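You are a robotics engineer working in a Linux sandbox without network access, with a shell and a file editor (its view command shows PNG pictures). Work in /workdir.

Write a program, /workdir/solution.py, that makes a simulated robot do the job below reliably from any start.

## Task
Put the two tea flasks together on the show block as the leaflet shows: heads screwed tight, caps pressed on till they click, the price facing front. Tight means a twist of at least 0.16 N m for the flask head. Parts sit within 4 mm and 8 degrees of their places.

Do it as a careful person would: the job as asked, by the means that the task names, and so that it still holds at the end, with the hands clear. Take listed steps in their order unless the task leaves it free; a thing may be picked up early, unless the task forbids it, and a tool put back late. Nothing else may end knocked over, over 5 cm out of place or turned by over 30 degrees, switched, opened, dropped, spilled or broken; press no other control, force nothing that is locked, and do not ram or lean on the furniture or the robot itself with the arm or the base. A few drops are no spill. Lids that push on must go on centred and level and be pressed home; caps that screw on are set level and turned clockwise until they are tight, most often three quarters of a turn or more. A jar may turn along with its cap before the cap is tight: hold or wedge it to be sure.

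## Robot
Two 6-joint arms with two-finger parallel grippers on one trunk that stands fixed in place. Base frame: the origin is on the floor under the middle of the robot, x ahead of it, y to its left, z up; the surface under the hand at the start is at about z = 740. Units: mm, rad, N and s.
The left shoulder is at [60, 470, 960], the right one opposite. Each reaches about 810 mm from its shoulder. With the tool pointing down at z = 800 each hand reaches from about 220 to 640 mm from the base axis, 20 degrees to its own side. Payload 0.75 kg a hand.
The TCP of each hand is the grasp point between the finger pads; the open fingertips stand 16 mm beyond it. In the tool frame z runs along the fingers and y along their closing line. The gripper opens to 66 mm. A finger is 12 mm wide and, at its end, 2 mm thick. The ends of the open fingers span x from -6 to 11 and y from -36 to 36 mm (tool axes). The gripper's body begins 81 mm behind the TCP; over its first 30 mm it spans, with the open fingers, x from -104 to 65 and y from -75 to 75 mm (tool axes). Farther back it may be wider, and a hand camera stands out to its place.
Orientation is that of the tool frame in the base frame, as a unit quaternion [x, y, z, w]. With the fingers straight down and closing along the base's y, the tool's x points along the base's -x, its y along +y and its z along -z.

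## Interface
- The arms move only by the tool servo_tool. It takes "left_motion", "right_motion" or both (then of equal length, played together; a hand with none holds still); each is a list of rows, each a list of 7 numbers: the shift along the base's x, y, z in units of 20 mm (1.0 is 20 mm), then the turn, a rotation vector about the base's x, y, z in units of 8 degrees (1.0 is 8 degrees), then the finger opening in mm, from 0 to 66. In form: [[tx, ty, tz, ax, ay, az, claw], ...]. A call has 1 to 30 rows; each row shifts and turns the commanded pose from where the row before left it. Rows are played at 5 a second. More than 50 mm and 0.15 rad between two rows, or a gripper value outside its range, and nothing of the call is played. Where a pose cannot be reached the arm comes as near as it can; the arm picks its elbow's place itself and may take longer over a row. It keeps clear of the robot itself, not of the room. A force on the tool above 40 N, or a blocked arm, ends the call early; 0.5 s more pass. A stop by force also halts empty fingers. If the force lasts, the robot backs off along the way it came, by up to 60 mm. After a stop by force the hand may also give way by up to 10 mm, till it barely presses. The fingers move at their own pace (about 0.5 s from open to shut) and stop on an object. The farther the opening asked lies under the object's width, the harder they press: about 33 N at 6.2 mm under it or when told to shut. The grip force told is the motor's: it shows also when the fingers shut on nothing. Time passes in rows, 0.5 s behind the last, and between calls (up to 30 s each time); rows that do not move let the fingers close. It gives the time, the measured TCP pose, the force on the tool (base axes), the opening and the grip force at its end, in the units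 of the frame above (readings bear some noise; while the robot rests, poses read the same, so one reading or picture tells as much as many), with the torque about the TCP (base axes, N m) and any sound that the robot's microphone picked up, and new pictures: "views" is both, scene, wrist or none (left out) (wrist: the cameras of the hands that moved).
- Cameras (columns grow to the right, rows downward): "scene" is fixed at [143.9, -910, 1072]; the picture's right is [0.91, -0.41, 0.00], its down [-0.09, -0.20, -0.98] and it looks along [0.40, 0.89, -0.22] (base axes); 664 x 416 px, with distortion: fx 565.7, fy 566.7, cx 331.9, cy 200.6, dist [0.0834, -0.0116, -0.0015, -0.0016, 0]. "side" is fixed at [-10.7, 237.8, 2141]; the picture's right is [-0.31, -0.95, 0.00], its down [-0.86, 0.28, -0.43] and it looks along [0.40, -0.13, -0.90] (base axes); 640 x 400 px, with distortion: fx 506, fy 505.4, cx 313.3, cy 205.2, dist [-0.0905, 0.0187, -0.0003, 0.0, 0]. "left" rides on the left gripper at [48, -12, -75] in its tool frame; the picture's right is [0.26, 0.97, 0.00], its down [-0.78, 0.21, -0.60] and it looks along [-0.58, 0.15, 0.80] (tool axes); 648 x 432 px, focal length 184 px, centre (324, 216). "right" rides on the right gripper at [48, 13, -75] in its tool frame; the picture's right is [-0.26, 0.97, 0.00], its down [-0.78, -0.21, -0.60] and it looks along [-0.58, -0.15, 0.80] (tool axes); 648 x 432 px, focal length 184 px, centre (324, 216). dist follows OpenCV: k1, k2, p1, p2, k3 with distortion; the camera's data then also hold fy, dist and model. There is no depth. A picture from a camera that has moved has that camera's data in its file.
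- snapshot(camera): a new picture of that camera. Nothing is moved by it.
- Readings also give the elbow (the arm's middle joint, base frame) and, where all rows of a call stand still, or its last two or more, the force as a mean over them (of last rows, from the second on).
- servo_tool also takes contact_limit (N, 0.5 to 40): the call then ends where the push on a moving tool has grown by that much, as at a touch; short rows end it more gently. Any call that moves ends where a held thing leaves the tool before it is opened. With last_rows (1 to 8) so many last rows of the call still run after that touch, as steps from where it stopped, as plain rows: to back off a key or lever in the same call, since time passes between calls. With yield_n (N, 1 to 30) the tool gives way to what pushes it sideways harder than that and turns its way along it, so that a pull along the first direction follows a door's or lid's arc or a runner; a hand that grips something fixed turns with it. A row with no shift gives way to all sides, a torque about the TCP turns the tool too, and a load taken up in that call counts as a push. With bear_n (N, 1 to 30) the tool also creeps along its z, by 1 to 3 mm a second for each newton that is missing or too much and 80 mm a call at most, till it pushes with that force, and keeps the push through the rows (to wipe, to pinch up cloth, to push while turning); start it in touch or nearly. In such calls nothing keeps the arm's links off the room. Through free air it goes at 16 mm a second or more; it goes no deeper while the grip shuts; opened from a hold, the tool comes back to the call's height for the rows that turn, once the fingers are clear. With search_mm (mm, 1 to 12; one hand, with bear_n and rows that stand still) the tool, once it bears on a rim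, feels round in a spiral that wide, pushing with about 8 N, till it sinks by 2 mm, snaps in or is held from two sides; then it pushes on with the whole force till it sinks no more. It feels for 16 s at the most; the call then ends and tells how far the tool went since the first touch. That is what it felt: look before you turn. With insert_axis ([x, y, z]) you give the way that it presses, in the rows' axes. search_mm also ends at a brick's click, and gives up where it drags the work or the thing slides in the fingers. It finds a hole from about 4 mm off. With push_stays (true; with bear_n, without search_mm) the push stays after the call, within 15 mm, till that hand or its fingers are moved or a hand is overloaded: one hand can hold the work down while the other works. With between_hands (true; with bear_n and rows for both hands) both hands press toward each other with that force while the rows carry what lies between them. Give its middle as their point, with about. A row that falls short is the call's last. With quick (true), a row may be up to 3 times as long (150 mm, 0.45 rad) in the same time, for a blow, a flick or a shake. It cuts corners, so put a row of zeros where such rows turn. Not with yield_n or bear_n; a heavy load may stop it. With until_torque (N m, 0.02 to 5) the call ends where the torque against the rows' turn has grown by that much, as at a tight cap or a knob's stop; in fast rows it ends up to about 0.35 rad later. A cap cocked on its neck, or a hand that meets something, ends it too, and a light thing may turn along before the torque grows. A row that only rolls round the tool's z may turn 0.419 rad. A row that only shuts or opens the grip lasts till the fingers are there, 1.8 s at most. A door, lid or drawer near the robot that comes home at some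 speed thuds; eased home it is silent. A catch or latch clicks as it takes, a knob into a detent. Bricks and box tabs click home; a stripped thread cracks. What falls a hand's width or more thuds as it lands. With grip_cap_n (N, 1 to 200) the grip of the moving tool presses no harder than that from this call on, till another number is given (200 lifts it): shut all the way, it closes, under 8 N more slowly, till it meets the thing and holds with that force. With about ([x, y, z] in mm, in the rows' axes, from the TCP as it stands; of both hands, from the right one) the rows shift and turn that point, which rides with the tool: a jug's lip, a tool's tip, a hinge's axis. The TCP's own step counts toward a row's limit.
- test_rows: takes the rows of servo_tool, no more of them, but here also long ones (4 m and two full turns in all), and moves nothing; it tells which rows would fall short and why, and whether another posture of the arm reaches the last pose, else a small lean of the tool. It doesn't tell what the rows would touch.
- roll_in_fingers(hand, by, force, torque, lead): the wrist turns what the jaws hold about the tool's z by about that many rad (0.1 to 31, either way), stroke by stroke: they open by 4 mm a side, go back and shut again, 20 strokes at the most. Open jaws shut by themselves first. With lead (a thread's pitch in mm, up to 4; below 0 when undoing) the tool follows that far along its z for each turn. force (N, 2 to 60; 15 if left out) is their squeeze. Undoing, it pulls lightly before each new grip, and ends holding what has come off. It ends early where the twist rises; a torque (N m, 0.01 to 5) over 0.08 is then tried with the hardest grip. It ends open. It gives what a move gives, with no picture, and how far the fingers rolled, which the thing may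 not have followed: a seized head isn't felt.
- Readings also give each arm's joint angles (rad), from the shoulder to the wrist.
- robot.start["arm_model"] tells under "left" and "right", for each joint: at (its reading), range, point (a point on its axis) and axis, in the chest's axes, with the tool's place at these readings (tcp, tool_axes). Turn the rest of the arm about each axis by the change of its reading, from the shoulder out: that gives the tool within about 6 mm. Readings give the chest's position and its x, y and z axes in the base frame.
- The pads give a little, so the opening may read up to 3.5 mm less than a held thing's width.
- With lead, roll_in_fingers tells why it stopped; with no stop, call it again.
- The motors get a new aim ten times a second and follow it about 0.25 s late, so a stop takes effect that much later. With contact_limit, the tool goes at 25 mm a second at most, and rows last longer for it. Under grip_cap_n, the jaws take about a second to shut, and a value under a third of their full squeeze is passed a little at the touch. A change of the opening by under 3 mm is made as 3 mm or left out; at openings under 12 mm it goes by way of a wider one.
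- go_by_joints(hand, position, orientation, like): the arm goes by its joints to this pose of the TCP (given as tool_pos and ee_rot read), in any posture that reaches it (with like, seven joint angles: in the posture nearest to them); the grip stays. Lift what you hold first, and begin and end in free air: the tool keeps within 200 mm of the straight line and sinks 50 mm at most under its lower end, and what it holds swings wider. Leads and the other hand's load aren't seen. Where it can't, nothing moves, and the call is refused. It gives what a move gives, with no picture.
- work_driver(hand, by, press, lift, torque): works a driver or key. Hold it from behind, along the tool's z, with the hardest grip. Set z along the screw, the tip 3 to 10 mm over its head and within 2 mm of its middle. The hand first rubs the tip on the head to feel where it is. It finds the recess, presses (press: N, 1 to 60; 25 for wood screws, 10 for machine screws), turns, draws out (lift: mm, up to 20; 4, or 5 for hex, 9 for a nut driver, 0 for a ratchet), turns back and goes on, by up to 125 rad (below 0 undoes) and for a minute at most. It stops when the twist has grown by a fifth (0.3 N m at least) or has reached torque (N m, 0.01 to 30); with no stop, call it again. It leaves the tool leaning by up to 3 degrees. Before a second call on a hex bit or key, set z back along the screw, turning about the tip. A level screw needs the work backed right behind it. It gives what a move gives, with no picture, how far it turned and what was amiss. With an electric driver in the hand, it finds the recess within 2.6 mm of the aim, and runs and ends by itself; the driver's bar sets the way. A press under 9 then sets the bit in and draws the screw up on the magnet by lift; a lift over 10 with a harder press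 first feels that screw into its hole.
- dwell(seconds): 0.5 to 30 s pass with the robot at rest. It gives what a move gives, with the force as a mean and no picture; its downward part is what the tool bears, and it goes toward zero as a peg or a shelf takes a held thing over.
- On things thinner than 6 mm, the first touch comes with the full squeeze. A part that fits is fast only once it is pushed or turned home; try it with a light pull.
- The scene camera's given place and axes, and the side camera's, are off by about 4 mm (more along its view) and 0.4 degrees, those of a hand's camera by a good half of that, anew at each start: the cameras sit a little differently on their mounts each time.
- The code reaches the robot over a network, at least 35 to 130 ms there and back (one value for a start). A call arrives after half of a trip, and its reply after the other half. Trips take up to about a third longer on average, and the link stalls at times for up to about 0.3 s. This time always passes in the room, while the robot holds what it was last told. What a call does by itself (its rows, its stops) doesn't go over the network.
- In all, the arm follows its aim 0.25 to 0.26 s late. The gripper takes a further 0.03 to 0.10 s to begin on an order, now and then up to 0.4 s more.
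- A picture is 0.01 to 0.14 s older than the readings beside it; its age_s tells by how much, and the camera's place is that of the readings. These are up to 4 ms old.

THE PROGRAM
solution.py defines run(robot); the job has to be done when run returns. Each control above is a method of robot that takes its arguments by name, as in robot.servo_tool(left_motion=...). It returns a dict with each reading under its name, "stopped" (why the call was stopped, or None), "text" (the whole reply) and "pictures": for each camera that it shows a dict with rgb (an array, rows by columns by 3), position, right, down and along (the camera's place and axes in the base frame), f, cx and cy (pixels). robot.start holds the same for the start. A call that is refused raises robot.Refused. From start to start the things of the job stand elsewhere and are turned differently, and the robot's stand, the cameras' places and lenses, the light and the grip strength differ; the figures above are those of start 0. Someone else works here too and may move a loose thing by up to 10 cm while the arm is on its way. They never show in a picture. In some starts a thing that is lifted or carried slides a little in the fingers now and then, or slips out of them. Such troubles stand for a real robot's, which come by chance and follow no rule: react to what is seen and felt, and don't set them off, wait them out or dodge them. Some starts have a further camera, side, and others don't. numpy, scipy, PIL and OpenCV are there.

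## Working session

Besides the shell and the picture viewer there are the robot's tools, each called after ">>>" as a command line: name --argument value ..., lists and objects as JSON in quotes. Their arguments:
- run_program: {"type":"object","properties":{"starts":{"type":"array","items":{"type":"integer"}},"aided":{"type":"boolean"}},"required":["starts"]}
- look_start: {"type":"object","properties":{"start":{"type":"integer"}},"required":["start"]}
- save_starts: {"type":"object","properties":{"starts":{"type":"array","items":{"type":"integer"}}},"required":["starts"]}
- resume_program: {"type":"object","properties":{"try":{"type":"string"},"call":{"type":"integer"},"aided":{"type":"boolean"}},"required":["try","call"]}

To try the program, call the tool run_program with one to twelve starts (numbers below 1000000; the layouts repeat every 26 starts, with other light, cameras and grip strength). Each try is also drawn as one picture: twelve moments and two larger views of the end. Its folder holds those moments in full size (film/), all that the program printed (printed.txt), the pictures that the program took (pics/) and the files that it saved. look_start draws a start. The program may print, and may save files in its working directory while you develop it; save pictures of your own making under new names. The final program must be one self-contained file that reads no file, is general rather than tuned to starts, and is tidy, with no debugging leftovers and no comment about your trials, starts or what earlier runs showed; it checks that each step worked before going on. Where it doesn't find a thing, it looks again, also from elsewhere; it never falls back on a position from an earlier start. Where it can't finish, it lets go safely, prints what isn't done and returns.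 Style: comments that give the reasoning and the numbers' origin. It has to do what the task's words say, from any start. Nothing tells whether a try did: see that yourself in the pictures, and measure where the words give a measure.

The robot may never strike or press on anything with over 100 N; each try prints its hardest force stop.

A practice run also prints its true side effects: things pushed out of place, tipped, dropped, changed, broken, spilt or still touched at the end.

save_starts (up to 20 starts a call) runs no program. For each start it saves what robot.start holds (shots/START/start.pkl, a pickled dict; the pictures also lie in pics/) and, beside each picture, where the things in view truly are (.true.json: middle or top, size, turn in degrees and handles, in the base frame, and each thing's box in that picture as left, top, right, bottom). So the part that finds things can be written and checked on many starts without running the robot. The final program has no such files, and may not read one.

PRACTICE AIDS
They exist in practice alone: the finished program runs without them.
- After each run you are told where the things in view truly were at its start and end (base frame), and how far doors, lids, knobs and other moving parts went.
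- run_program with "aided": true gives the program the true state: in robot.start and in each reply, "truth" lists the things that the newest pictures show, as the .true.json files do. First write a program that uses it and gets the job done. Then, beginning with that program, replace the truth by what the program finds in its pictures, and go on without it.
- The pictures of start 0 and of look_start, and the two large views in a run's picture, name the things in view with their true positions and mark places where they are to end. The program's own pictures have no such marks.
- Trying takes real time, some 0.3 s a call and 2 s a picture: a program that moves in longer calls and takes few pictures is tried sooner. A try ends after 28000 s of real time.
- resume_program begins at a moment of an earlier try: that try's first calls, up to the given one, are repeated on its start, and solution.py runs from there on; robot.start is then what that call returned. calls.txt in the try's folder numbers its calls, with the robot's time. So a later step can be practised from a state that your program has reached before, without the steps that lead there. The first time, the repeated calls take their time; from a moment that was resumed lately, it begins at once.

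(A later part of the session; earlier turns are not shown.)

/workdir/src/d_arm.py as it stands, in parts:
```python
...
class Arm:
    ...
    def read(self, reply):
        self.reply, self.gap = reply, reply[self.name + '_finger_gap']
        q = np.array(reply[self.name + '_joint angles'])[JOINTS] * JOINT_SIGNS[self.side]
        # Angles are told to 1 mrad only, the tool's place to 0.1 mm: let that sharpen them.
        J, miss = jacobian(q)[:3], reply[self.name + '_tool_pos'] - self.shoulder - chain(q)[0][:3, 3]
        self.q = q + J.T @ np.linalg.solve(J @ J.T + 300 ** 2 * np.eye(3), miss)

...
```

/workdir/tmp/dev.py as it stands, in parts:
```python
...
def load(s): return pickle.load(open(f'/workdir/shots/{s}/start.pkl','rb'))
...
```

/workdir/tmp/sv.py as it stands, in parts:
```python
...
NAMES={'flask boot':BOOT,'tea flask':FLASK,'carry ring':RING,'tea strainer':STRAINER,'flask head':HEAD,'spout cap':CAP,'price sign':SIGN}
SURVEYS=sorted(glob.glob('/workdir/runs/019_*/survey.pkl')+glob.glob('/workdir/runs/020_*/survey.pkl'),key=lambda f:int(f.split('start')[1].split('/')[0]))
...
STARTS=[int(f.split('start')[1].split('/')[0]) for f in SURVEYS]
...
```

```bash
cd /workdir; cat src/e_room.py src/f_find.py src/g_hands.py
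```

```text
# ----------------------------------------------------------------------------
# What stands where, and how a hand gets past it.
# ----------------------------------------------------------------------------
def locate_kit(picture):
    """The kit's frame in the base frame, to a centimetre, from a fixed camera; None if it is not seen."""
    fits = []
    for x, y in itertools.product(range(425, 726, 75), range(-240, 241, 60)):
        guess = pose((x, y, 0))
        fit = Fit([picture], [Body(b.shape, guess @ b.T) for b in (BOARD, BLOCK)], [], np.array([x, y, BLOCK_TOP]),
                  freedom((60, 60, 8), (0.5, 0.5, 6)), ((40, True), (15, True), (5, True)))
        fits.append((fit.total, fit.support, fit.move @ guess))
    _, support, T = max(fits, key=lambda f: f[0])
    if support < 0.45:
        return None
    return pose(np.r_[apply(T, (0, 0, BLOCK_TOP))[:2], 0], rot(heading(T[:3, 0]) * EZ))


def tool_axes(azimuth, tilt):
    """Fingers down, then leaning by tilt toward the azimuth; they close across that direction."""
    return rot(azimuth * EZ) @ rot(-tilt * EY) @ DOWN


def strain(q):
    """How awkward a posture is for fine work: near full stretch, the wrist straight or wound up."""
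    reach = np.linalg.norm(chain(q)[2][3])
    return (max(reach - 570, 0) / 8) ** 2 + (max(0.35 - abs(q[4]), 0) / 0.12) ** 2 + 0.3 * q[3] ** 2 + 0.1 * q[5] ** 2


class Room:
    def __init__(self, robot, kit):
        self.robot = robot
        self.arms = {side: Arm(robot, side, kit) for side in (1, -1)}
        self.parts = {(kind, side): Part(kind, side, colour) for side, own in ((1, 'black'), (-1, 'green'))
                      for kind, colour in ((BOOT, own), (FLASK, own), (RING, 'yellow'), (STRAINER, 'steel'),
                                           (HEAD, own), (CAP, 'yellow'))}
        self.parts[SIGN, 0] = Part(SIGN, 0, 'red')
        # The robot's own platform reaches to x = 170 in the base frame.
        self.fittings = FITTINGS + [Body(Shape(solids=[box((-200, 175), (-700, 700), (0, 880))]), inv(kit))]

    def things(self, arm, *but):
        """All that may be in this arm's way or in its camera's, landmarks apart."""
        for one in self.arms.values():
            if one.held:
                one.held.T = one.tool() @ one.in_hand
        parts = [part for part in self.parts.values() if part.T is not None and part not in but]
        return parts + self.fittings + self.arms[-arm.side].bodies()

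    def look(self, arm, rough=False):
        return arm.look(self.things(arm), rough)

    def clearance(self, arm, path, gap, load=None, but=(), cap=20):
        """The least room (mm) that the hand, the forearm and a load (its points in the tool frame) keep."""
        fine = finger_skin(round(gap)) if load is None else np.vstack([finger_skin(round(gap)), load])
        points, spare = [], np.r_[np.zeros(len(fine)), np.full(len(PALM_SKIN), 4), np.full(6, 45)]
        for q in path:
            elbow, wrist = apply(arm.base(), chain(q + arm.x[:6])[2][2:4])
            points += [apply(arm.tool(q), np.vstack([fine, PALM_SKIN])), np.linspace(elbow, wrist, 6)]
        points, spare = np.vstack(points), np.tile(spare, len(path))
        return min((body.distance(points, cap + 45) - spare).min()
                   for body in [TABLE] + LANDMARKS + self.things(arm, arm.held, *but)).clip(None, cap)

    def raised(self, arm, q, z):
        """A posture with the tool at the height z, drawn toward the shoulder if the reach asks for it."""
        T = arm.tool(q)
        back = unit((arm.base()[:3, 3] - T[:3, 3]) * [1, 1, 0])
        options = (arm.solve(shifted(T, (z - T[2, 3]) * EZ + pull * back), q) for pull in range(0, 160, 15))
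        return q if z <= T[2, 3] else next((option for option in options if option is not None), None)

    def travel(self, arm, goal):
        """Take the hand and its load to a posture, over everything but no higher than needed."""
        load = apply(arm.in_hand, arm.held.kind.skin) if arm.held else None
        gap = arm.gap if arm.held else arm.opening
        # The hand trails its command by some millimetres; at either end it may be nearer than that to things.
        needed = min(14, self.clearance(arm, [arm.q, goal], gap, load) - 1.5)
        heights = sorted(arm.tool(q)[2, 3] for q in (arm.q, goal))
        for z in [heights[0]] + list(np.arange(heights[1], 1130, 25)):
            stops = [arm.q, self.raised(arm, arm.q, z), self.raised(arm, goal, z), goal]
            if any(stop is None for stop in stops):
                continue
            legs = [(a, b) for a, b in zip(stops, stops[1:]) if a is not b]
            if all(self.clearance(arm, swing(a, b, 18), gap, load) >= needed for a, b in legs):
                return arm.play([q for a, b in legs for q in swing(a, b, 30 if arm.held else 40)])
        raise Trouble(f'no free way for the {arm.name} hand')

    def view(self, arm, place, azimuth, tilt):
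        """Take the tool to a place in the kit's frame (y counted toward the arm's own side), to look or wait."""
        T = pose(np.multiply(place, [1, arm.side, 1]), tool_axes(azimuth * arm.side * DEG, tilt * DEG))
        goal = min(arm.solve(T), key=strain, default=None)
        if goal is None:
            raise Trouble(f'the {arm.name} hand cannot reach its viewpoint')
        self.travel(arm, goal)

    def park(self, arm):
        self.view(arm, (-200, 340, 950), -15, 5)


@functools.lru_cache(None)
def finger_skin(gap):
    return gripper(gap).skin(7)


# ----------------------------------------------------------------------------
# Finding a part: its colour votes for places, and its edges decide.
# ----------------------------------------------------------------------------
CELL = 4.0
GRID = np.stack(np.meshgrid(np.arange(-380, 290, CELL), np.arange(-580, 581, CELL), indexing='ij'), -1)


def beyond(xy, x_range, y_range):
    """How far places lie outside a rectangle along x and along y; negative inside."""
    return np.abs(xy - [np.mean(x_range), np.mean(y_range)]) - [np.ptp(x_range) / 2, np.ptp(y_range) / 2]


def floor_under(xy):
    z = np.where(beyond(xy, BOARD_X, BOARD_Y).max(-1) < 0, BOARD_TOP, TABLE_TOP)
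    for stand in STANDS.values():
        z = np.where(np.linalg.norm(xy - stand[:2], axis=-1) < 25, BOARD_TOP + 8, z)
    return np.where(beyond(xy, BLOCK_X, BLOCK_Y).max(-1) < 0, BLOCK_TOP, z)


def board_colour(picture, things):
    """The board's log-colour in this picture, which stands for light and camera; None if too little is seen."""
    points = np.array(list(itertools.product(np.linspace(*BOARD_X, 20)[1:-1], np.linspace(*BOARD_Y, 44)[1:-1],
                                             [BOARD_TOP + 0.1])))
    seen = picture.shows(picture.project(points)) & ~picture.screened(points, -3)
    for body in [BLOCK] + things:
        seen &= ~body.hides(points, picture.eye, -3)
    return np.median(picture.at(picture.log, picture.project(points[seen])), 0) if seen.sum() > 40 else None


def colour_votes(picture, colour, things):
    """A map of the picture: 1 on this colour, -1 on bare board or wood, 0 elsewhere and on known things."""
    r, g, b = np.moveaxis(picture.log - picture.board, 2, 0)
    light, warm, green = (r + g + b) / 3, r - b, g - (r + b) / 2
    # The limits lie midway between the colours' clusters, measured against the board under many lights.
    bare = ((light > -0.35) & (np.abs(warm) < 0.06) & (np.abs(green) < 0.04)
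            | (light > -0.2) & (warm > 0.47) & (np.abs(green - 0.05) < 0.07))
    own = {'black': light < -0.65, 'green': (green > 0.15) & (warm < 0.52), 'yellow': (green > 0.16) & (warm > 0.6),
           'steel': (np.abs(green - 0.02) < 0.08) & (warm < 0.62),
           'red': (green < -0.08) | (light > -0.2) & (green < 0.02)}[colour]
    votes = np.where(bare, -1, own).astype(np.float32)
    pixels = np.stack(np.meshgrid(*(np.arange(1, n, 3) for n in picture.size)), -1)
    rays = np.c_[(pixels.reshape(-1, 2) - picture.centre) / picture.f, np.ones(pixels.size // 2)] @ picture.T[:3, :3].T
    ends = picture.eye + rays * ((picture.eye[2] - TABLE_TOP) / np.maximum(-rays[:, 2:], 0.1))
    known = picture.screened(ends, -2.5)
    for body in things + picture.other_arm:
        known |= body.hides(ends, picture.eye, -2.5)
    known = cv2.resize(known.reshape(pixels.shape[:2]).astype(np.uint8), tuple(picture.size), interpolation=cv2.INTER_NEAREST)
    return np.where(known & ~bare, 0, votes)


def attitudes(kind):
    """The ways that a part can rest, as lists of poses over the point under its middle."""
    headings = [rot(a * DEG * EZ) for a in range(0, 360, 15)]
    if kind is SIGN:
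        return [[pose(R=R) for R in headings if R[0, 0] > 0]]
    if kind is RING:
        return [[pose(R=R) for R in headings]]
    # On its side a part leans from its widest rim down to its foot.
    foot = kind.shape.tubes[0][1]
    lean = rot((np.pi / 2 - np.arcsin((kind.width / 2 - foot) / kind.height)) * EY)
    return [[pose()], [pose(R=R) @ pose((-kind.height / 2, 0, foot), lean) for R in headings]]


def restings(kind, xy, attitude):
    """The poses that the part may have at this place: near the board's edge it may lean over it."""
    outside = beyond(xy, BOARD_X, BOARD_Y)
    out, radius = outside.max(), kind.shape.tubes[0][1] if kind.round else 0
    if not -6 < out < radius + 6 or attitude[2, 2] < 0.9:
        return [pose(np.r_[xy, floor_under(xy)]) @ attitude]
    outward = np.eye(3)[outside.argmax()] * np.sign(xy[outside.argmax()])
    tilt = np.arcsin(min((BOARD_TOP - TABLE_TOP) / (radius + max(out, 0) + 1e-6), 1))
    leaning = pose(np.r_[xy, TABLE_TOP + radius * np.sin(tilt)] - outward * np.sin(tilt) * kind.height / 2,
                   rot(tilt * np.cross(EZ, outward)))
    return [T @ attitude for T, possible in ((pose(np.r_[xy, BOARD_TOP]), out < 8), (leaning, kind.round),
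                                             (pose(np.r_[xy, TABLE_TOP]), out > radius - 6)) if possible]


def rest_freedom(part, shift, turn):
    """How a part at rest may be off: one that stands on a level face can only slide and spin."""
    level = part.T[2, 2] > 0.999
    return freedom((shift, shift, 0.7 if level else 2),
                   (0.3 if level else 3,) * 2 + (0 if part.kind.round and level else turn,))


def refit(part, pictures, others, free, stages=((8, True), (3, False)), start=None):
    """Lay the part on its edges in the pictures; the fit's move is not applied."""
    return Fit(pictures, [part], others, apply(part.T, part.kind.height / 2 * EZ), free, stages, start)


def sighting(part, pictures, things, allowed):
    """The best (score, pose) for the part on the allowed cells. True ones score about 0.7, others under 0.5."""
    kind, floor = part.kind, floor_under(GRID)
    maps = [colour_votes(picture, part.colour, things) for picture in pictures]

    @functools.lru_cache(None)
    def layer(level):
        points = np.dstack([GRID, floor + level * 2 * CELL + 3])
        uvs = [picture.project(points) for picture in pictures]
        votes = sum(p.at(m, uv) * p.shows(uv) for p, m, uv in zip(pictures, maps, uvs))
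        return np.pad(votes, 25)

    def judge(T):
        guess = Part(kind, part.side, part.colour, T)
        fit = refit(guess, pictures, things + FURNITURE, rest_freedom(guess, 5, 12))
        uvs = [picture.project(apply(fit.move @ T, kind.inside)) for picture in pictures]
        votes = np.concatenate([p.at(m, uv)[p.shows(uv)] for p, m, uv in zip(pictures, maps, uvs)])
        colour = votes.sum() / (np.abs(votes).sum() + 0.1 * len(kind.inside))
        return fit.total / (fit.count + 15) * min(colour + 0.3, 1), fit.move @ T

    found = []
    for poses in attitudes(kind):
        scores = np.zeros((len(poses), *floor.shape), np.float32)
        for score, attitude in zip(scores, poses):
            for i, j, level in np.round((apply(attitude, kind.inside) - 3 * EZ) / [CELL, CELL, 2 * CELL]).astype(int):
                score += layer(max(level, 0))[25 + i:, 25 + j:][:floor.shape[0], :floor.shape[1]] / len(kind.inside)
        best = scores.max(0) * allowed
        for _ in range(4):
            i, j = np.unravel_index(best.argmax(), best.shape)
            if best[i, j] < 0.3:
                break
            best[np.linalg.norm(GRID - GRID[i, j], axis=2) < 45] = 0
            k = scores[:, i, j].argmax()
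            # A colour blob hardly tells how a lying part is turned, nor its two ends apart.
            tries = range(k % 2, len(poses), 2) if poses[k][2, 2] < 0.9 else [k]
            found += [judge(T) for n in tries for T in restings(kind, GRID[i, j], poses[n])]
            if max(score for score, _ in found) > 0.6:
                return max(found, key=lambda sighting: sighting[0])
    return max(found, key=lambda sighting: sighting[0], default=(0, None))


# ----------------------------------------------------------------------------
# Taking a part and setting it down.
# ----------------------------------------------------------------------------
def grasp(kind, azimuth, tilt, height=None):
    """The tool's pose in the part's frame, with the pads on either side of its axis."""
    R = tool_axes(azimuth, tilt)
    return pose((kind.grip_height if height is None else height) * EZ - R @ PAD, R)


class Hands(Room):
    def stances(self, arm, part, T, tilt, azimuths):
        """(cost, grasp, posture) for holding the part at the pose T, cheapest first; room is not checked yet."""
        found = []
        for azimuth in azimuths:
            G = grasp(part.kind, azimuth, tilt)
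            slope = abs((T @ G)[2, 1])                  # the fingers should close level
            if slope < 0.3:
                found += [(strain(q) + 30 * slope ** 2, G, q) for q in arm.solve(T @ G)]
        return sorted(found, key=lambda stance: stance[0])

    def crowding(self, arm, part, T, q):
        """The cost of what stands round the open hand at this posture and on its way down; None if it hits."""
        before, part.T = part.T, T
        try:
            above = arm.line(shifted(arm.tool(q), self.headroom(part, arm.tool(q)) * EZ), 20, q)
            opening = self.opening_for(part)
            if above is None or self.clearance(arm, [q] + above, opening) < 1:
                return None
            return (1 - self.clearance(arm, [q] + above, opening, but=[part], cap=10) / 10) ** 2 * 3
        finally:
            part.T = before

    @staticmethod
    def opening_for(part):
        return min(OPEN, part.kind.width + 18)

    @staticmethod
    def headroom(part, tool):
        """How far the hand must rise for its fingertips to be well over the part."""
        return max(apply(part.T, part.kind.skin)[:, 2].max() + 24 - apply(tool, PAD)[2], 30)

    def best_stance(self, arm, part, T, stances):
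        best = None
        for cost, G, q in stances:
            if best and cost >= best[0] or cost > 12:
                break
            crowding = self.crowding(arm, part, T, q)
            if crowding is not None and (best is None or cost + crowding < best[0]):
                best = cost + crowding, G, q
        return best

    def plan(self, arm, part, start, goal):
        """(cost, grasp, posture) of the best grasp at start that also serves at goal; None if none does."""
        azimuths = (0, np.pi) if part.kind is SIGN else np.arange(0, 360, 10) * DEG
        plans = []
        for tilt in np.arange(0, 76, 5) * DEG:
            # A round part may arrive turned any way, so its two ends are chosen apart.
            for group in [azimuths] if part.kind.round else [[azimuth] for azimuth in azimuths]:
                ends = [self.stances(arm, part, T, tilt, group) for T in (start, goal)]
                if all(ends):
                    plans.append((ends[0][0][0] + ends[1][0][0], ends))
        best = None
        for least, ends in sorted(plans, key=lambda plan: plan[0]):
            if best and least >= best[0]:
                break
            taking = self.best_stance(arm, part, start, ends[0])
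            setting = taking and self.best_stance(arm, part, goal, ends[1])
            if setting and (best is None or taking[0] + setting[0] < best[0]):
                best = taking[0] + setting[0], taking, setting
        return best

    def check_lying(self, arm, part, picture):
        """Sharpen the pose of a part at rest; False if it is not where it was."""
        level = part.T[2, 2] > 0.999
        fit = refit(part, [picture], self.things(arm, part),
                    freedom((3, 3, 0.5 if level else 2), (0.3 if level else 3,) * 2 + (0 if part.kind.round and level else 4,)))
        if fit.support < 0.45:
            return False
        part.T = fit.move @ part.T
        return True

    def check_held(self, arm, picture):
        """Measure how the part sits in the fingers: it can slide and swivel between the pads."""
        part, tool = arm.held, arm.tool()
        others = self.things(arm, part)
        fit = Fit([picture], [part], others, apply(tool, PAD),
                  freedom((2, 0.6, 2), (1, 3, 1), tool[:3, :3]), ((8, True), (3, False)))
        arm.in_hand = inv(tool) @ fit.move @ part.T
        return fit

    def pick(self, arm, part, G, q):
        hover = arm.solve(shifted(part.T @ G, self.headroom(part, part.T @ G) * EZ), q)
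        arm.opening = self.opening_for(part)
        self.travel(arm, hover)
        if not self.check_lying(arm, part, self.look(arm)):
            raise Trouble(f'the {part.name} is not where it was')
        arm.settle(shifted(part.T @ G, self.headroom(part, part.T @ G) * EZ), within=1.0)
        arm.glide(shifted(part.T @ G, 3 * EZ))
        if not self.check_lying(arm, part, self.look(arm)):
            raise Trouble(f'the {part.name} is not where it was')
        arm.settle(part.T @ G)
        arm.grip(0, part.kind.grip_force, rows=3)
        arm.held, arm.in_hand = part, inv(arm.tool()) @ part.T
        arm.glide(shifted(arm.tool(), 30 * EZ))
        self.check_held(arm, self.look(arm))

    def release(self, arm):
        part = arm.held
        part.T = arm.tool() @ arm.in_hand
        arm.held = None
        arm.grip(self.opening_for(part))
        arm.glide(shifted(arm.tool(), self.headroom(part, arm.tool()) * EZ))

    def place(self, arm, goal, G, q, depth, mate=None):
        """Lower the held part onto goal from just over its mate, which it enters by depth."""
        part = arm.held
        if part.kind.round:
            # Spin the part's frame about its axis so that the planned stance is kept.
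            spin = G @ arm.in_hand
            arm.in_hand = arm.in_hand @ pose(R=rot(-np.arctan2(spin[1, 0] - spin[0, 1], spin[0, 0] + spin[1, 1]) * EZ))

        def aim(height):
            return shifted(goal, height * EZ) @ inv(arm.in_hand)

        self.travel(arm, arm.solve(aim(depth + 25), q))
        arm.glide(aim(depth + 7))
        for _ in range(3):
            picture = self.look(arm)
            self.check_held(arm, picture)
            if mate:
                before = mate.T
                self.check_lying(arm, mate, picture)
                goal = shifted(goal, apply(mate.T @ inv(before), goal[:3, 3]) - goal[:3, 3])
            off = np.hypot(*(apply(arm.tool(), arm.in_hand[:3, 3]) - goal[:3, 3])[:2])
            arm.settle(aim(depth + 4), arm.in_hand[:3, 3])
            if off < 2:
                break
        arm.glide(aim(-2), step=4, free=False)
        return goal
```

```bash
cd /workdir; cat tmp/harness.py tmp/sv.py tmp/t20.py tmp/t21.py tmp/dev.py tmp/fm.py; cat solution.py; ls runs
```

```text
# dev harness: loads the sources, logs fits as pictures
import glob,pickle,time,sys,json,os,traceback
for _f in sorted(glob.glob('/workdir/src/[a-z]_*.py')): exec(compile(open(_f).read(),_f,'exec'))
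np.set_printoptions(precision=1,suppress=True,linewidth=170)
NAMES={'flask boot':BOOT,'tea flask':FLASK,'carry ring':RING,'tea strainer':STRAINER,'flask head':HEAD,'spout cap':CAP,'price sign':SIGN}
class Spy:
    def __init__(s,robot,n=0): s.r=robot;s.start=robot.start;s.Refused=robot.Refused;s.n=n;s.log=[];s.truth=robot.start.get('truth');s.t=0
    def __getattr__(s,name):
        def call(**k):
            r=getattr(s.r,name)(**k);s.n+=1;s.t=r.get('time_s',s.t)
            if r.get('truth'): s.truth=r['truth']
            s.log.append((s.n,name,k,{a:b for a,b in r.items() if a!='pictures'}))
            odd=[(a,b) for a,b in r.items() if a not in s.start and 'allow a turn' not in a and 'mean force' not in a and a not in('truth','taken')]
            if odd or r['stopped']: say('   !',name,r['stopped'],odd)
            return r
        return call
SPY=None;KIT=None;FITS=[]
LOG=open('dev.txt','w',buffering=1)
def say(*a): print(f'[{SPY.n} {SPY.t:.0f}s]',*a,file=LOG)
def overlay(fit,tag,pad=25):
    e=fit.edges[0];p=e.picture
    if not len(e.uv): return
    uv=p.project(apply(fit.move@inv(fit.placed),e.points))
    lo=np.maximum(uv.min(0)-pad,0).astype(int);hi=np.minimum(uv.max(0)+pad,p.size).astype(int);sc=min(4,420/max(hi-lo))
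    im=p.rgb[lo[1]:hi[1],lo[0]:hi[0],::-1];im=np.clip(255*(im/max(np.percentile(im,98),60)*.85)**.7,0,255).astype(np.uint8)
    im=cv2.resize(im,None,fx=sc,fy=sc,interpolation=cv2.INTER_CUBIC)
    for (u,v),k in zip((uv-lo+.5)*sc,fit.supports[0]): cv2.circle(im,(int(u),int(v)),1,(255,0,255) if k>.3 else (0,0,255),-1)
    im=im[::-1,::-1].copy();cv2.putText(im,f'{SPY.n} {tag} {fit.support:.2f}',(3,14),0,.45,(0,255,255))
    os.makedirs('fits',exist_ok=True);cv2.imwrite(f'fits/{SPY.n:04d}_{len(FITS):03d}.jpg',im);FITS.append(tag)
_init=Fit.__init__
def _fi(s,pictures,bodies,others,about,free,stages=((6,False),(3,False)),start=None):
    global LAST
    _E=Edges.__init__;seen=[]
    def E(e,p,b,*a,**k): seen.append(b[0].T);_E(e,p,b,*a,**k)
    Edges.__init__=E
    try: _init(s,pictures,bodies,others,about,free,stages,start)
    finally: Edges.__init__=_E
    s.placed=seen[-1]@np.linalg.inv(bodies[0].T);LAST=s
Fit.__init__=_fi
def true_of(part):
    c=apply(part.T,part.kind.height/2*EZ+(10.5*EX if part.kind is RING else 0))
    o=[(np.array(t['centre'])-KIT,t) for t in SPY.truth or [] if NAMES.get(t['name']) is part.kind]
    if not o: return ''
    p,t=min(o,key=lambda x:np.linalg.norm(x[0]-c))
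    return f"est-true {c-p} tilt {angle_between(part.T[:3,2],EZ)/DEG:.1f}/{t['tilt']} yaw {heading(part.T[:3,0])/DEG:.0f}/{t['yaw']} z {t['foot_top_z']}"
def watch(cls,name,after):
    f=getattr(cls,name)
    def g(s,*a,**k):
        n=SPY.n;r=f(s,*a,**k);after(s,r,n,*a,**k);return r
    setattr(cls,name,g)
def _cl(s,r,n,arm,part,*a,**k): overlay(LAST,part.name);say(' rest',part.name,r,f'{LAST.support:.2f}',LAST.count,LAST.a,true_of(part))
def _ch(s,r,n,arm,*a,**k): s.things(arm);overlay(LAST,'held');say(' held',f'{LAST.support:.2f}',LAST.count,LAST.a,f'gap {arm.gap}',true_of(arm.held))
def _st(s,r,n,T,point=PAD,**k): say('  settle',SPY.n-n,apply(T,point)-apply(s.tool(),point),twist(T,s.tool())[3:]/DEG)
watch(Hands,'check_lying',_cl);watch(Hands,'check_held',_ch);watch(Arm,'settle',_st)
def from_truth(job):
    for t in SPY.start['truth']:
        k=NAMES.get(t['name'])
        if not k: continue
        c=np.array(t['centre'])-KIT;side=0 if k is SIGN else int(np.sign(c[1]))
        job.parts[k,side].T=pose((c[0]-(10.5 if k is RING else 0),c[1],t['foot_top_z'][0]))
def checkpoint(job):
    st=dict(n=SPY.n,KIT=KIT,parts={p.name:p.T for p in job.parts.values()},fit=[b.T for b in job.fittings],
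      arms={k:{a:(b.name if isinstance(b,Part) else b) for a,b in vars(m).items() if a not in('robot','reply')} for k,m in job.arms.items()})
    pickle.dump(st,open(f'ck{SPY.n}.pkl','wb'));say('checkpoint')
def restore(cls,robot,f):
    global SPY,KIT
    st=pickle.load(open(f,'rb'));SPY=Spy(robot,st['n']);KIT=st['KIT'];job=cls(SPY,np.eye(4));by={p.name:p for p in job.parts.values()}
    for n,T in st['parts'].items(): by[n].T=T
    job.fittings[-1].T=st['fit'][-1]
    for k,d in st['arms'].items(): vars(job.arms[k]).update(d);job.arms[k].held=by.get(d['held'])
    return job
def begin(cls,robot):
    global SPY,KIT
    SPY=Spy(robot)
    sg=[t for t in robot.start.get('truth',[]) if t['name']=='price sign']
    K=locate_kit(Picture(robot.start['pictures']['scene']))
    KIT=np.array([sg[0]['centre'][0]+147.5,sg[0]['centre'][1],0]) if sg else K[:3,3]
    return cls(SPY,K)
def guarded(f):
    def run(robot):
        try: f(robot)
        except Exception: traceback.print_exc(file=sys.stdout)
        pickle.dump(SPY.log,open('log.pkl','wb'))
    return run
def stack(side):
    o=[]
    for t in SPY.truth:
        k=NAMES.get(t['name']);c=np.array(t['centre'])-KIT
        if k and np.hypot(c[0]-15.6,c[1]-60.1*side)<25: o.append((c[2],f"{k.name[:4]}({c[0]-15.6:.0f},{c[1]-60.1*side:.0f} z{t['foot_top_z'][0]:.0f}-{t['foot_top_z'][1]:.0f} y{t['yaw']:.0f} t{t['tilt']})"))
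    return ' '.join(s for _,s in sorted(o))
exec(open('/workdir/tmp/dev.py').read())
NAMES={'flask boot':BOOT,'tea flask':FLASK,'carry ring':RING,'tea strainer':STRAINER,'flask head':HEAD,'spout cap':CAP,'price sign':SIGN}
SURVEYS=sorted(glob.glob('/workdir/runs/019_*/survey.pkl')+glob.glob('/workdir/runs/020_*/survey.pkl'),key=lambda f:int(f.split('start')[1].split('/')[0]))
def survey(s):
    d=pickle.load(open([f for f in SURVEYS if f'start{s}/' in f][0],'rb')); pics=[]
    for v in d['views']:
        p=Picture.__new__(Picture); p.rgb=v['rgb'].astype(np.float32); p.log=np.log(p.rgb+12); p.T=v['T']; p.f=v['f']; p.centre=v['centre']; p.dist=None; p.size=np.array(p.rgb.shape[1::-1])
        side=v['side']; seat=pose((47.7,-12.7*side,-75.45),Rotation.from_euler('ZYX',[90-14.85*side,0,-36.65],degrees=True).as_matrix())
        mount=seat@moved(np.eye(4),v['x'][12:18])
        p.screens=[Body(finger_screen(v['gap']),inv(mount))]; p.side=side
        p.other=[Body(sh,T) for sh,T in zip([LINK,LINK,PALM,gripper(66)],v['other'])]
        pics.append(p)
    th=[]
    for t in d['truth']:
        k=NAMES.get(t['name'])
        if k:
            c=np.array(t['centre'])-d['KIT']; th.append((k,0 if k is SIGN else int(np.sign(c[1])),c,t))
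    return pics,th,d['KIT']
STARTS=[int(f.split('start')[1].split('/')[0]) for f in SURVEYS]
if __name__=='__main__' and sys.argv[0].endswith('sv.py'):
    pics,th,_=survey(int(sys.argv[1]))
    grid([show(p,gain=1) for p in pics[4*int(sys.argv[2]):][:4]],2)
exec(open('/workdir/tmp/sv.py').read())
np.set_printoptions(precision=1,suppress=True,linewidth=200)
for s in [int(a) for a in sys.argv[1:]] or STARTS:
    pics,th,K=survey(s); t0=time.time()
    fit=[LEAFLET]+[Body(Shape(solids=[box((-200,175),(-700,700),(0,880))]),pose(-K))]
    for p in pics: p.other_arm=p.other; p.board=board_colour(p,fit+p.other)
    parts=[];line=[]
    for kind in (FLASK,HEAD,BOOT,RING,CAP,SIGN,STRAINER):
        for side in ((0,) if kind is SIGN else (1,-1)):
            col={RING:'yellow',CAP:'yellow',STRAINER:'steel',SIGN:'red'}.get(kind) or ('black' if side>0 else 'green')
            part=Part(kind,side,col)
            sc,part.T=sighting(part,[p for p in pics if p.side!=-side],fit+parts,GRID[...,1]*side>-30)
            if part.T is None: line.append(f'{part.name} NONE');continue
            parts.append(part)
            c=apply(part.T,kind.height/2*EZ+(10.5*EX if kind is RING else 0))
            _,_,tc,t=[x for x in th if x[0] is kind and x[1]==side][0]
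            tilt=angle_between(part.T[:3,2],EZ)/DEG
            bad=np.linalg.norm((c-tc)[:2])>3 or abs(tilt-t['tilt'])>4 or abs(c[2]-tc[2])>3
            line.append(f"{kind.name.split()[-1][:2]}{sc*100:.0f}"+(f" !{c-tc} t{tilt:.0f}/{t['tilt']}" if bad else '')+(f' h{heading(part.T[:3,2])/DEG:.0f}' if tilt>45 else ''))
    print(s,f'{time.time()-t0:.0f}s',' '.join(line),flush=True)
exec(open('/workdir/tmp/sv.py').read())
ims=[]
for s,kind,side in [(29,STRAINER,1),(33,STRAINER,1),(33,STRAINER,-1),(38,STRAINER,1),(40,STRAINER,-1),(42,STRAINER,-1),(43,STRAINER,1),(45,STRAINER,-1)]:
    pics,th,K=survey(s)
    _,_,c,t=[x for x in th if x[0] is kind and x[1]==side][0];print(s,c,t['size'],t['yaw'],t['tilt'],t['foot_top_z'])
    for p in pics:
        if p.side==side: ims.append(show(p,[Body(kind.shape,pose((c[0],c[1],748)))],sc=2.5,about=c,w=40,text=s))
grid(ims,8)
import glob,pickle,time,sys,json
for _f in sorted(glob.glob('/workdir/src/[a-z]_*.py')): exec(compile(open(_f).read(),_f,'exec'))
np.set_printoptions(precision=2,suppress=True,linewidth=170)
def load(s): return pickle.load(open(f'/workdir/shots/{s}/start.pkl','rb'))
def truth(s):
    th={}
    for f in glob.glob(f'/workdir/shots/{s}/pics/*.true.json'):
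        for t in json.load(open(f))['things']: th[(t['name'],tuple(t['centre']))]=t
    return list(th.values())
def show(pic,bodies=(),others=(),sc=1,crop=None,rot180=None,text='',gain=None,about=None,w=80):
    im=pic.rgb[...,::-1]; gain=gain or 200/np.percentile(im,97)
    im=cv2.resize(np.clip(255*(im*gain/255)**.8,0,255).astype(np.uint8),None,fx=sc,fy=sc,interpolation=cv2.INTER_CUBIC)
    if len(bodies):
        e=Edges(pic,bodies,others,3); s=e.support()
        for (u,v),k in zip(e.uv,s): cv2.circle(im,(int((u+.5)*sc),int((v+.5)*sc)),1 if sc>1.9 else 0,(255,0,255) if k>.3 else (0,0,255),-1)
    if about is not None:
        u,v=pic.project(np.array(about,float)).clip(w,pic.size-w).astype(int); crop=(u-w,v-w,u+w,v+w)
    if crop: im=im[int(crop[1]*sc):int(crop[3]*sc),int(crop[0]*sc):int(crop[2]*sc)]
    if rot180 is None: rot180=pic.dist is None
    im=(im[::-1,::-1] if rot180 else im).copy()
    cv2.putText(im,str(text),(3,14),0,.45,(0,255,255)); return im
def grid(ims,cols,f='/workdir/tmp/m.png'):
    H=max(i.shape[0] for i in ims);W=max(i.shape[1] for i in ims)
    m=np.zeros((H*((len(ims)+cols-1)//cols),W*cols,3),np.uint8)
    for k,i in enumerate(ims): m[k//cols*H:k//cols*H+i.shape[0],k%cols*W:k%cols*W+i.shape[1]]=i
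    cv2.imwrite(f,m)
def toolpose(r,h): return pose(r[h+'_tool_pos'],Rotation.from_quat(r[h+'_ee_rot']).as_matrix())
import sys,glob,cv2,numpy as np
# fm.py run first last [cols]: montage of logged fits
a=sys.argv;fs=[f for f in sorted(glob.glob(glob.glob(f'/workdir/runs/{a[1]}*')[0]+'/fits/*.jpg')) if int(a[2])<=int(f.split('/')[-1][:4])<=int(a[3])]
cols=int(a[4]) if len(a)>4 else 4;W=330
m=np.zeros((W*((len(fs)+cols-1)//cols),W*cols,3),np.uint8)
for k,f in enumerate(fs):
    i=cv2.imread(f);s=W/max(i.shape);i=cv2.resize(i,None,fx=s,fy=s,interpolation=cv2.INTER_AREA)[:W,:W];m[k//cols*W:k//cols*W+i.shape[0],k%cols*W:k%cols*W+i.shape[1]]=i
cv2.imwrite('/workdir/tmp/m.png',m)
exec(open('/workdir/tmp/harness.py').read())
@guarded
def run(robot):
    job=begin(Hands,robot); out=[]; rng=np.random.default_rng(int(abs(robot.start['left_tool_pos'][0])*10))
    for side in (1,-1):
        arm=job.arms[side]
        arm.jump(min(arm.solve(pose((-200,340*side,980),tool_axes(0,0))),key=strain))
    for side in (1,-1):
        arm=job.arms[side]
        for place,tilt in (((15,60,940),65),((0,70,840),45),((-220,250,830),15)):
            p=np.multiply(place,[1,side,1]); az=heading(p-arm.base()[:3,3])
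            T=pose(p,tool_axes(az,tilt*DEG)); q=min(arm.solve(T),key=strain,default=None)
            if q is None: continue
            if place[0]==0: arm.play(swing(arm.q,q),free=False)
            else: arm.play(swing(arm.q,arm.solve(shifted(T,30*EZ),q)),free=False)
            for step,up in ((4,10),(2,6),(8,20)):
                for k in range(4):
                    G=shifted(T,np.r_[rng.uniform(-1.5,1.5,2),0])
                    a=arm.line(shifted(G,up*EZ),8); b=arm.line(G,step,a[-1])
                    arm.play(a+b,free=False)
                    out.append(dict(side=side,tilt=tilt,step=step,miss=apply(G,PAD)-apply(arm.tool(),PAD),turn=twist(G,arm.tool())[3:],dq=b[-1]-arm.q,way=arm.way.copy(),az=az))
        arm.play(swing(arm.q,min(arm.solve(pose((-200,340*side,980),tool_axes(0,0))),key=strain)),free=False)
    pickle.dump(out,open('exp.pkl','wb'))
003_start10
004_start0
005_start1
006_start0
007_start3
007_start7
008_start0
009_start0
010_start0
011_start0
012_start0
013_start0
014_start0
015_start0
016_start0
017_start0
018_start0
019_start26
019_start27
019_start28
019_start29
019_start30
019_start31
019_start32
019_start33
019_start34
019_start35
019_start36
019_start37
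020_start38
020_start39
020_start40
020_start41
020_start42
020_start43
020_start44
020_start45
020_start46
020_start47
020_start48
020_start50
021_start26
021_start27
```

View /workdir/start0/pics/000_scene.png

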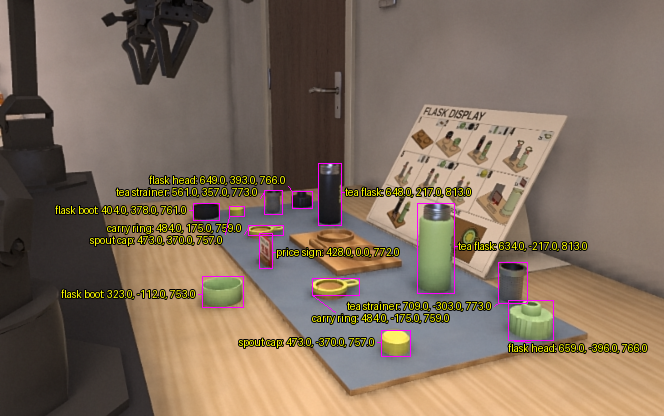

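```bash
cd /workdir; cat > tmp/t22.py <<'E'
exec(open('/workdir/tmp/sv.py').read())
for s in STARTS:
    d=pickle.load(open([f for f in SURVEYS if f'start{s}/' in f][0],'rb'))
    K=d['KIT'];o=[]
    for t in d['truth']:
        k=NAMES.get(t['name'])
        if not k: continue
        c=np.array(t['centre'])-K
        if t['tilt']>2 or abs(t['foot_top_z'][0]-748)>1.5 and k not in(RING,SIGN): o.append(f"{k.name[:4]}({c[0]:.0f},{c[1]:.0f} t{t['tilt']} z{t['foot_top_z'][0]:.0f})")
    print(s,s%26,K[:2].round(),' '.join(o))
E
python3 tmp/t22.py; cat runs/018_start0/printed.txt | head -60
```

```text
26 0 [576.   0.] boot(-252,-113 t0 z740)
27 1 [576. -50.] boot(-196,-199 t16 z737)
28 2 [576.   0.] boot(-208,189 t11 z739)
29 3 [576. -50.] boot(-264,185 t0 z740) boot(-204,-184 t13 z737)
30 4 [576. -50.] boot(-198,127 t16 z739) boot(-266,-155 t0 z740)
31 5 [576. -50.] boot(-200,169 t14 z737)
32 6 [576.  50.] 
33 7 [576. -50.] 
34 8 [576. -50.] boot(-196,272 t16 z737) stra(194,341 t84 z729) boot(-238,-88 t0 z740)
35 9 [576. -50.] boot(-202,-97 t13 z739)
36 10 [576. -50.] boot(-200,163 t14 z738) stra(200,-260 t85 z728)
37 11 [576.  50.] 
38 12 [576. -50.] 
39 13 [576. -50.] 
40 14 [576.  50.] 
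41 15 [626. -50.] boot(-214,-243 t10 z740)
42 16 [576. -50.] boot(-208,153 t11 z738) boot(-274,-70 t0 z740)
43 17 [576.  50.] boot(-198,147 t15 z737)
44 18 [576. -50.] boot(-268,-92 t0 z740)
45 19 [576.   0.] boot(-206,202 t12 z737)
46 20 [626. -50.] 
47 21 [576.   0.] stra(-40,-483 t85 z728)
48 22 [576.  50.] boot(-200,284 t14 z737) stra(202,300 t85 z728) boot(-196,-188 t16 z739)
50 24 [576.  50.] stra(2,-477 t85 z731)
[308 501s] N4 [ 0.8  0.2 24.1] [-10.6  -6.4  12.2] [-16.  14.   2.] boot(-2,-2 z760-786 y-36 t0) flas(-1,-1 z764-894 y-110 t0) carr(-5,8 z875-882 y112 t0) head(-1,-2 z883-920 y175 t0) cap(-2,-2 z909-928 y-60 t1) 
[309 502s] N8 [ 0.7  0.5 24. ] [ 0.7  0.9 20.1] [-27.  30.   1.] boot(-2,-2 z760-786 y-36 t0) flas(-1,-1 z764-894 y-110 t0) carr(-5,8 z875-882 y112 t0) head(-2,-1 z883-920 y175 t0) cap(-2,-2 z909-928 y-60 t1) 
[310 503s] N12 [-1.  -0.6 24.1] [ 3.3  1.4 16.3] [ 40. -23.  -5.] boot(-2,-2 z760-786 y-36 t0) flas(-2,-2 z763-894 y-110 t1) carr(-6,8 z875-882 y112 t1) head(-3,-2 z883-921 y175 t1) cap(-3,-3 z909-928 y-60 t1) 
[311 505s] relax [ 1.5  1.3 25. ] [-6.1 -4.8  2.8] [-24.  15.  -1.] boot(-2,-2 z760-786 y-36 t0) flas(-1,-1 z764-894 y-110 t0) carr(-4,9 z875-883 y112 t0) head(-1,-1 z883-921 y175 t0) cap(-1,0 z910-929 y-60 t1) 
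[312 506s] pull [ 0.8 -0.4 28.2] [-1.3 -2.4 -8.2] [ 24. -17.   1.] boot(-2,-2 z760-786 y-36 t0) flas(-2,-2 z764-894 y-110 t0) carr(-5,8 z875-883 y112 t0) head(-2,-2 z883-921 y175 t0) cap(-1,-2 z914-932 y-60 t1) 
[313 507s] down [ 0.6  0.6 24.6] [3.2 2.1 6.2] [-22.  26.   1.] boot(-2,-2 z760-786 y-36 t0) flas(-2,-1 z764-894 y-110 t0) carr(-5,8 z875-882 y112 t0) head(-1,-1 z883-920 y175 t0) cap(-2,-2 z910-929 y-60 t1) 
[316 510s]  rest right cap True 0.64 136 [ 0.3  0.2 -0.4 -0.5  0.9] est-true [ 1.5  1.5 -0.8] tilt 0.2/0 yaw -0/-60.0 z [910.0, 928.0]
[316 510s] end [-0.8  3.1 53. ] [ 1.4  1.4 -6.7] [ 18. -28.  -3.] boot(-2,-2 z760-786 y-36 t0) flas(-2,-1 z764-894 y-110 t0) carr(-5,8 z876-882 y112 t0) head(-2,-1 z883-920 y175 t0) cap(-2,-1 z910-928 y-60 t0) 
[317 512s] checkpoint
[321 516s]   settle 3 [-0.2  0.1 -0.5] [ 0.1 -0.   0. ]
[321 516s] above [ 1.6  1.1 47.9] [14.  12.2 -1.7] [-26.  24.   1.] boot(-2,-2 z760-786 y-36 t0) flas(-2,-1 z764-894 y-110 t0) carr(-5,8 z876-882 y112 t0) head(-2,-1 z883-920 y175 t0) cap(-2,-1 z910-928 y-60 t0) 
[323 518s] touch [ 3.9  1.7 46.9] [1.3 3.4 8.5] [-22.  24.   0.] boot(-2,-2 z760-786 y-36 t0) flas(-1,-1 z764-894 y-110 t0) carr(-5,8 z875-882 y112 t0) head(-1,-1 z883-920 y175 t0) cap(-2,-1 z910-928 y-60 t0) 
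[323 518s] checkpoint
[324 519s] N4 [ 3.6  1.6 45.9] [ 8.1  5.3 17.2] [ 5. 10. -6.] boot(-2,-2 z760-786 y-36 t0) flas(-2,-1 z764-894 y-110 t0) carr(-5,8 z875-882 y112 t0) head(-1,-1 z883-920 y175 t0) cap(-2,-2 z909-927 y-60 t0) 
[325 520s] N8 [ 3.1  1.4 45.5] [12.3  7.8 25.9] [10. 10. -5.] boot(-2,-2 z760-786 y-36 t0) flas(-1,-1 z763-894 y-110 t0) carr(-5,8 z875-882 y112 t0) head(-1,-1 z883-920 y175 t0) cap(-2,-1 z908-928 y-60 t1) 
   ! 326 servo_tool None [('heard', 'snap')]
[326 521s] N12 [ 2.2  1.3 44.5] [ 5.6  2.6 31.6] [ 44. -17.  -6.] boot(-2,-2 z760-786 y-36 t0) flas(-2,-1 z763-893 y-110 t0) carr(-5,8 z875-882 y112 t0) head(-2,-1 z883-920 y175 t0) cap(-2,-1 z908-926 y-61 t0) heard: snap
[327 522s] N15 [ 0.9  2.3 44.4] [ 9.8  6.5 37.1] [ 55. -40.  -5.] boot(-2,-2 z760-786 y-36 t0) flas(-2,-1 z763-893 y-110 t0) carr(-5,8 z875-882 y112 t0) head(-2,-1 z883-920 y175 t0) cap(-2,-1 z908-926 y-61 t0) heard: snap
   ! 328 servo_tool stopped in row 2 (right hand): the force on the tool passed its limit at 45 N (the readings are from after the stop); the commanded pose is now the measured one [('stops so far', '1, the hardest at 45 N'), ('stopped in row 2 (right hand)', 'the force on the tool passed its limit at 45 N (the readings are from after the stop); the commanded pose is now the measured one')]
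Traceback (most recent call last):
  File "<string>", line 80, in run
  File "solution.py", line 24, in run
    arm.play([arm.solve(at(0),arm.q)]*2,(0,0,-N),free=False); rep(f'N{N}')
    ~~~~~~~~^^^^^^^^^^^^^^^^^^^^^^^^^^^^^^^^^^^^^^^^^^^^^^^^
  File "/workdir/src/d_arm.py", line 243, in play
    raise Trouble(f'the {self.name} arm stopped: {cut_short}')
<run_path>.Trouble: the right arm stopped: stopped in row 2 (right hand): the force on the tool passed its limit at 45 N (the readings are from after the stop); the commanded pose is now the measured one
```

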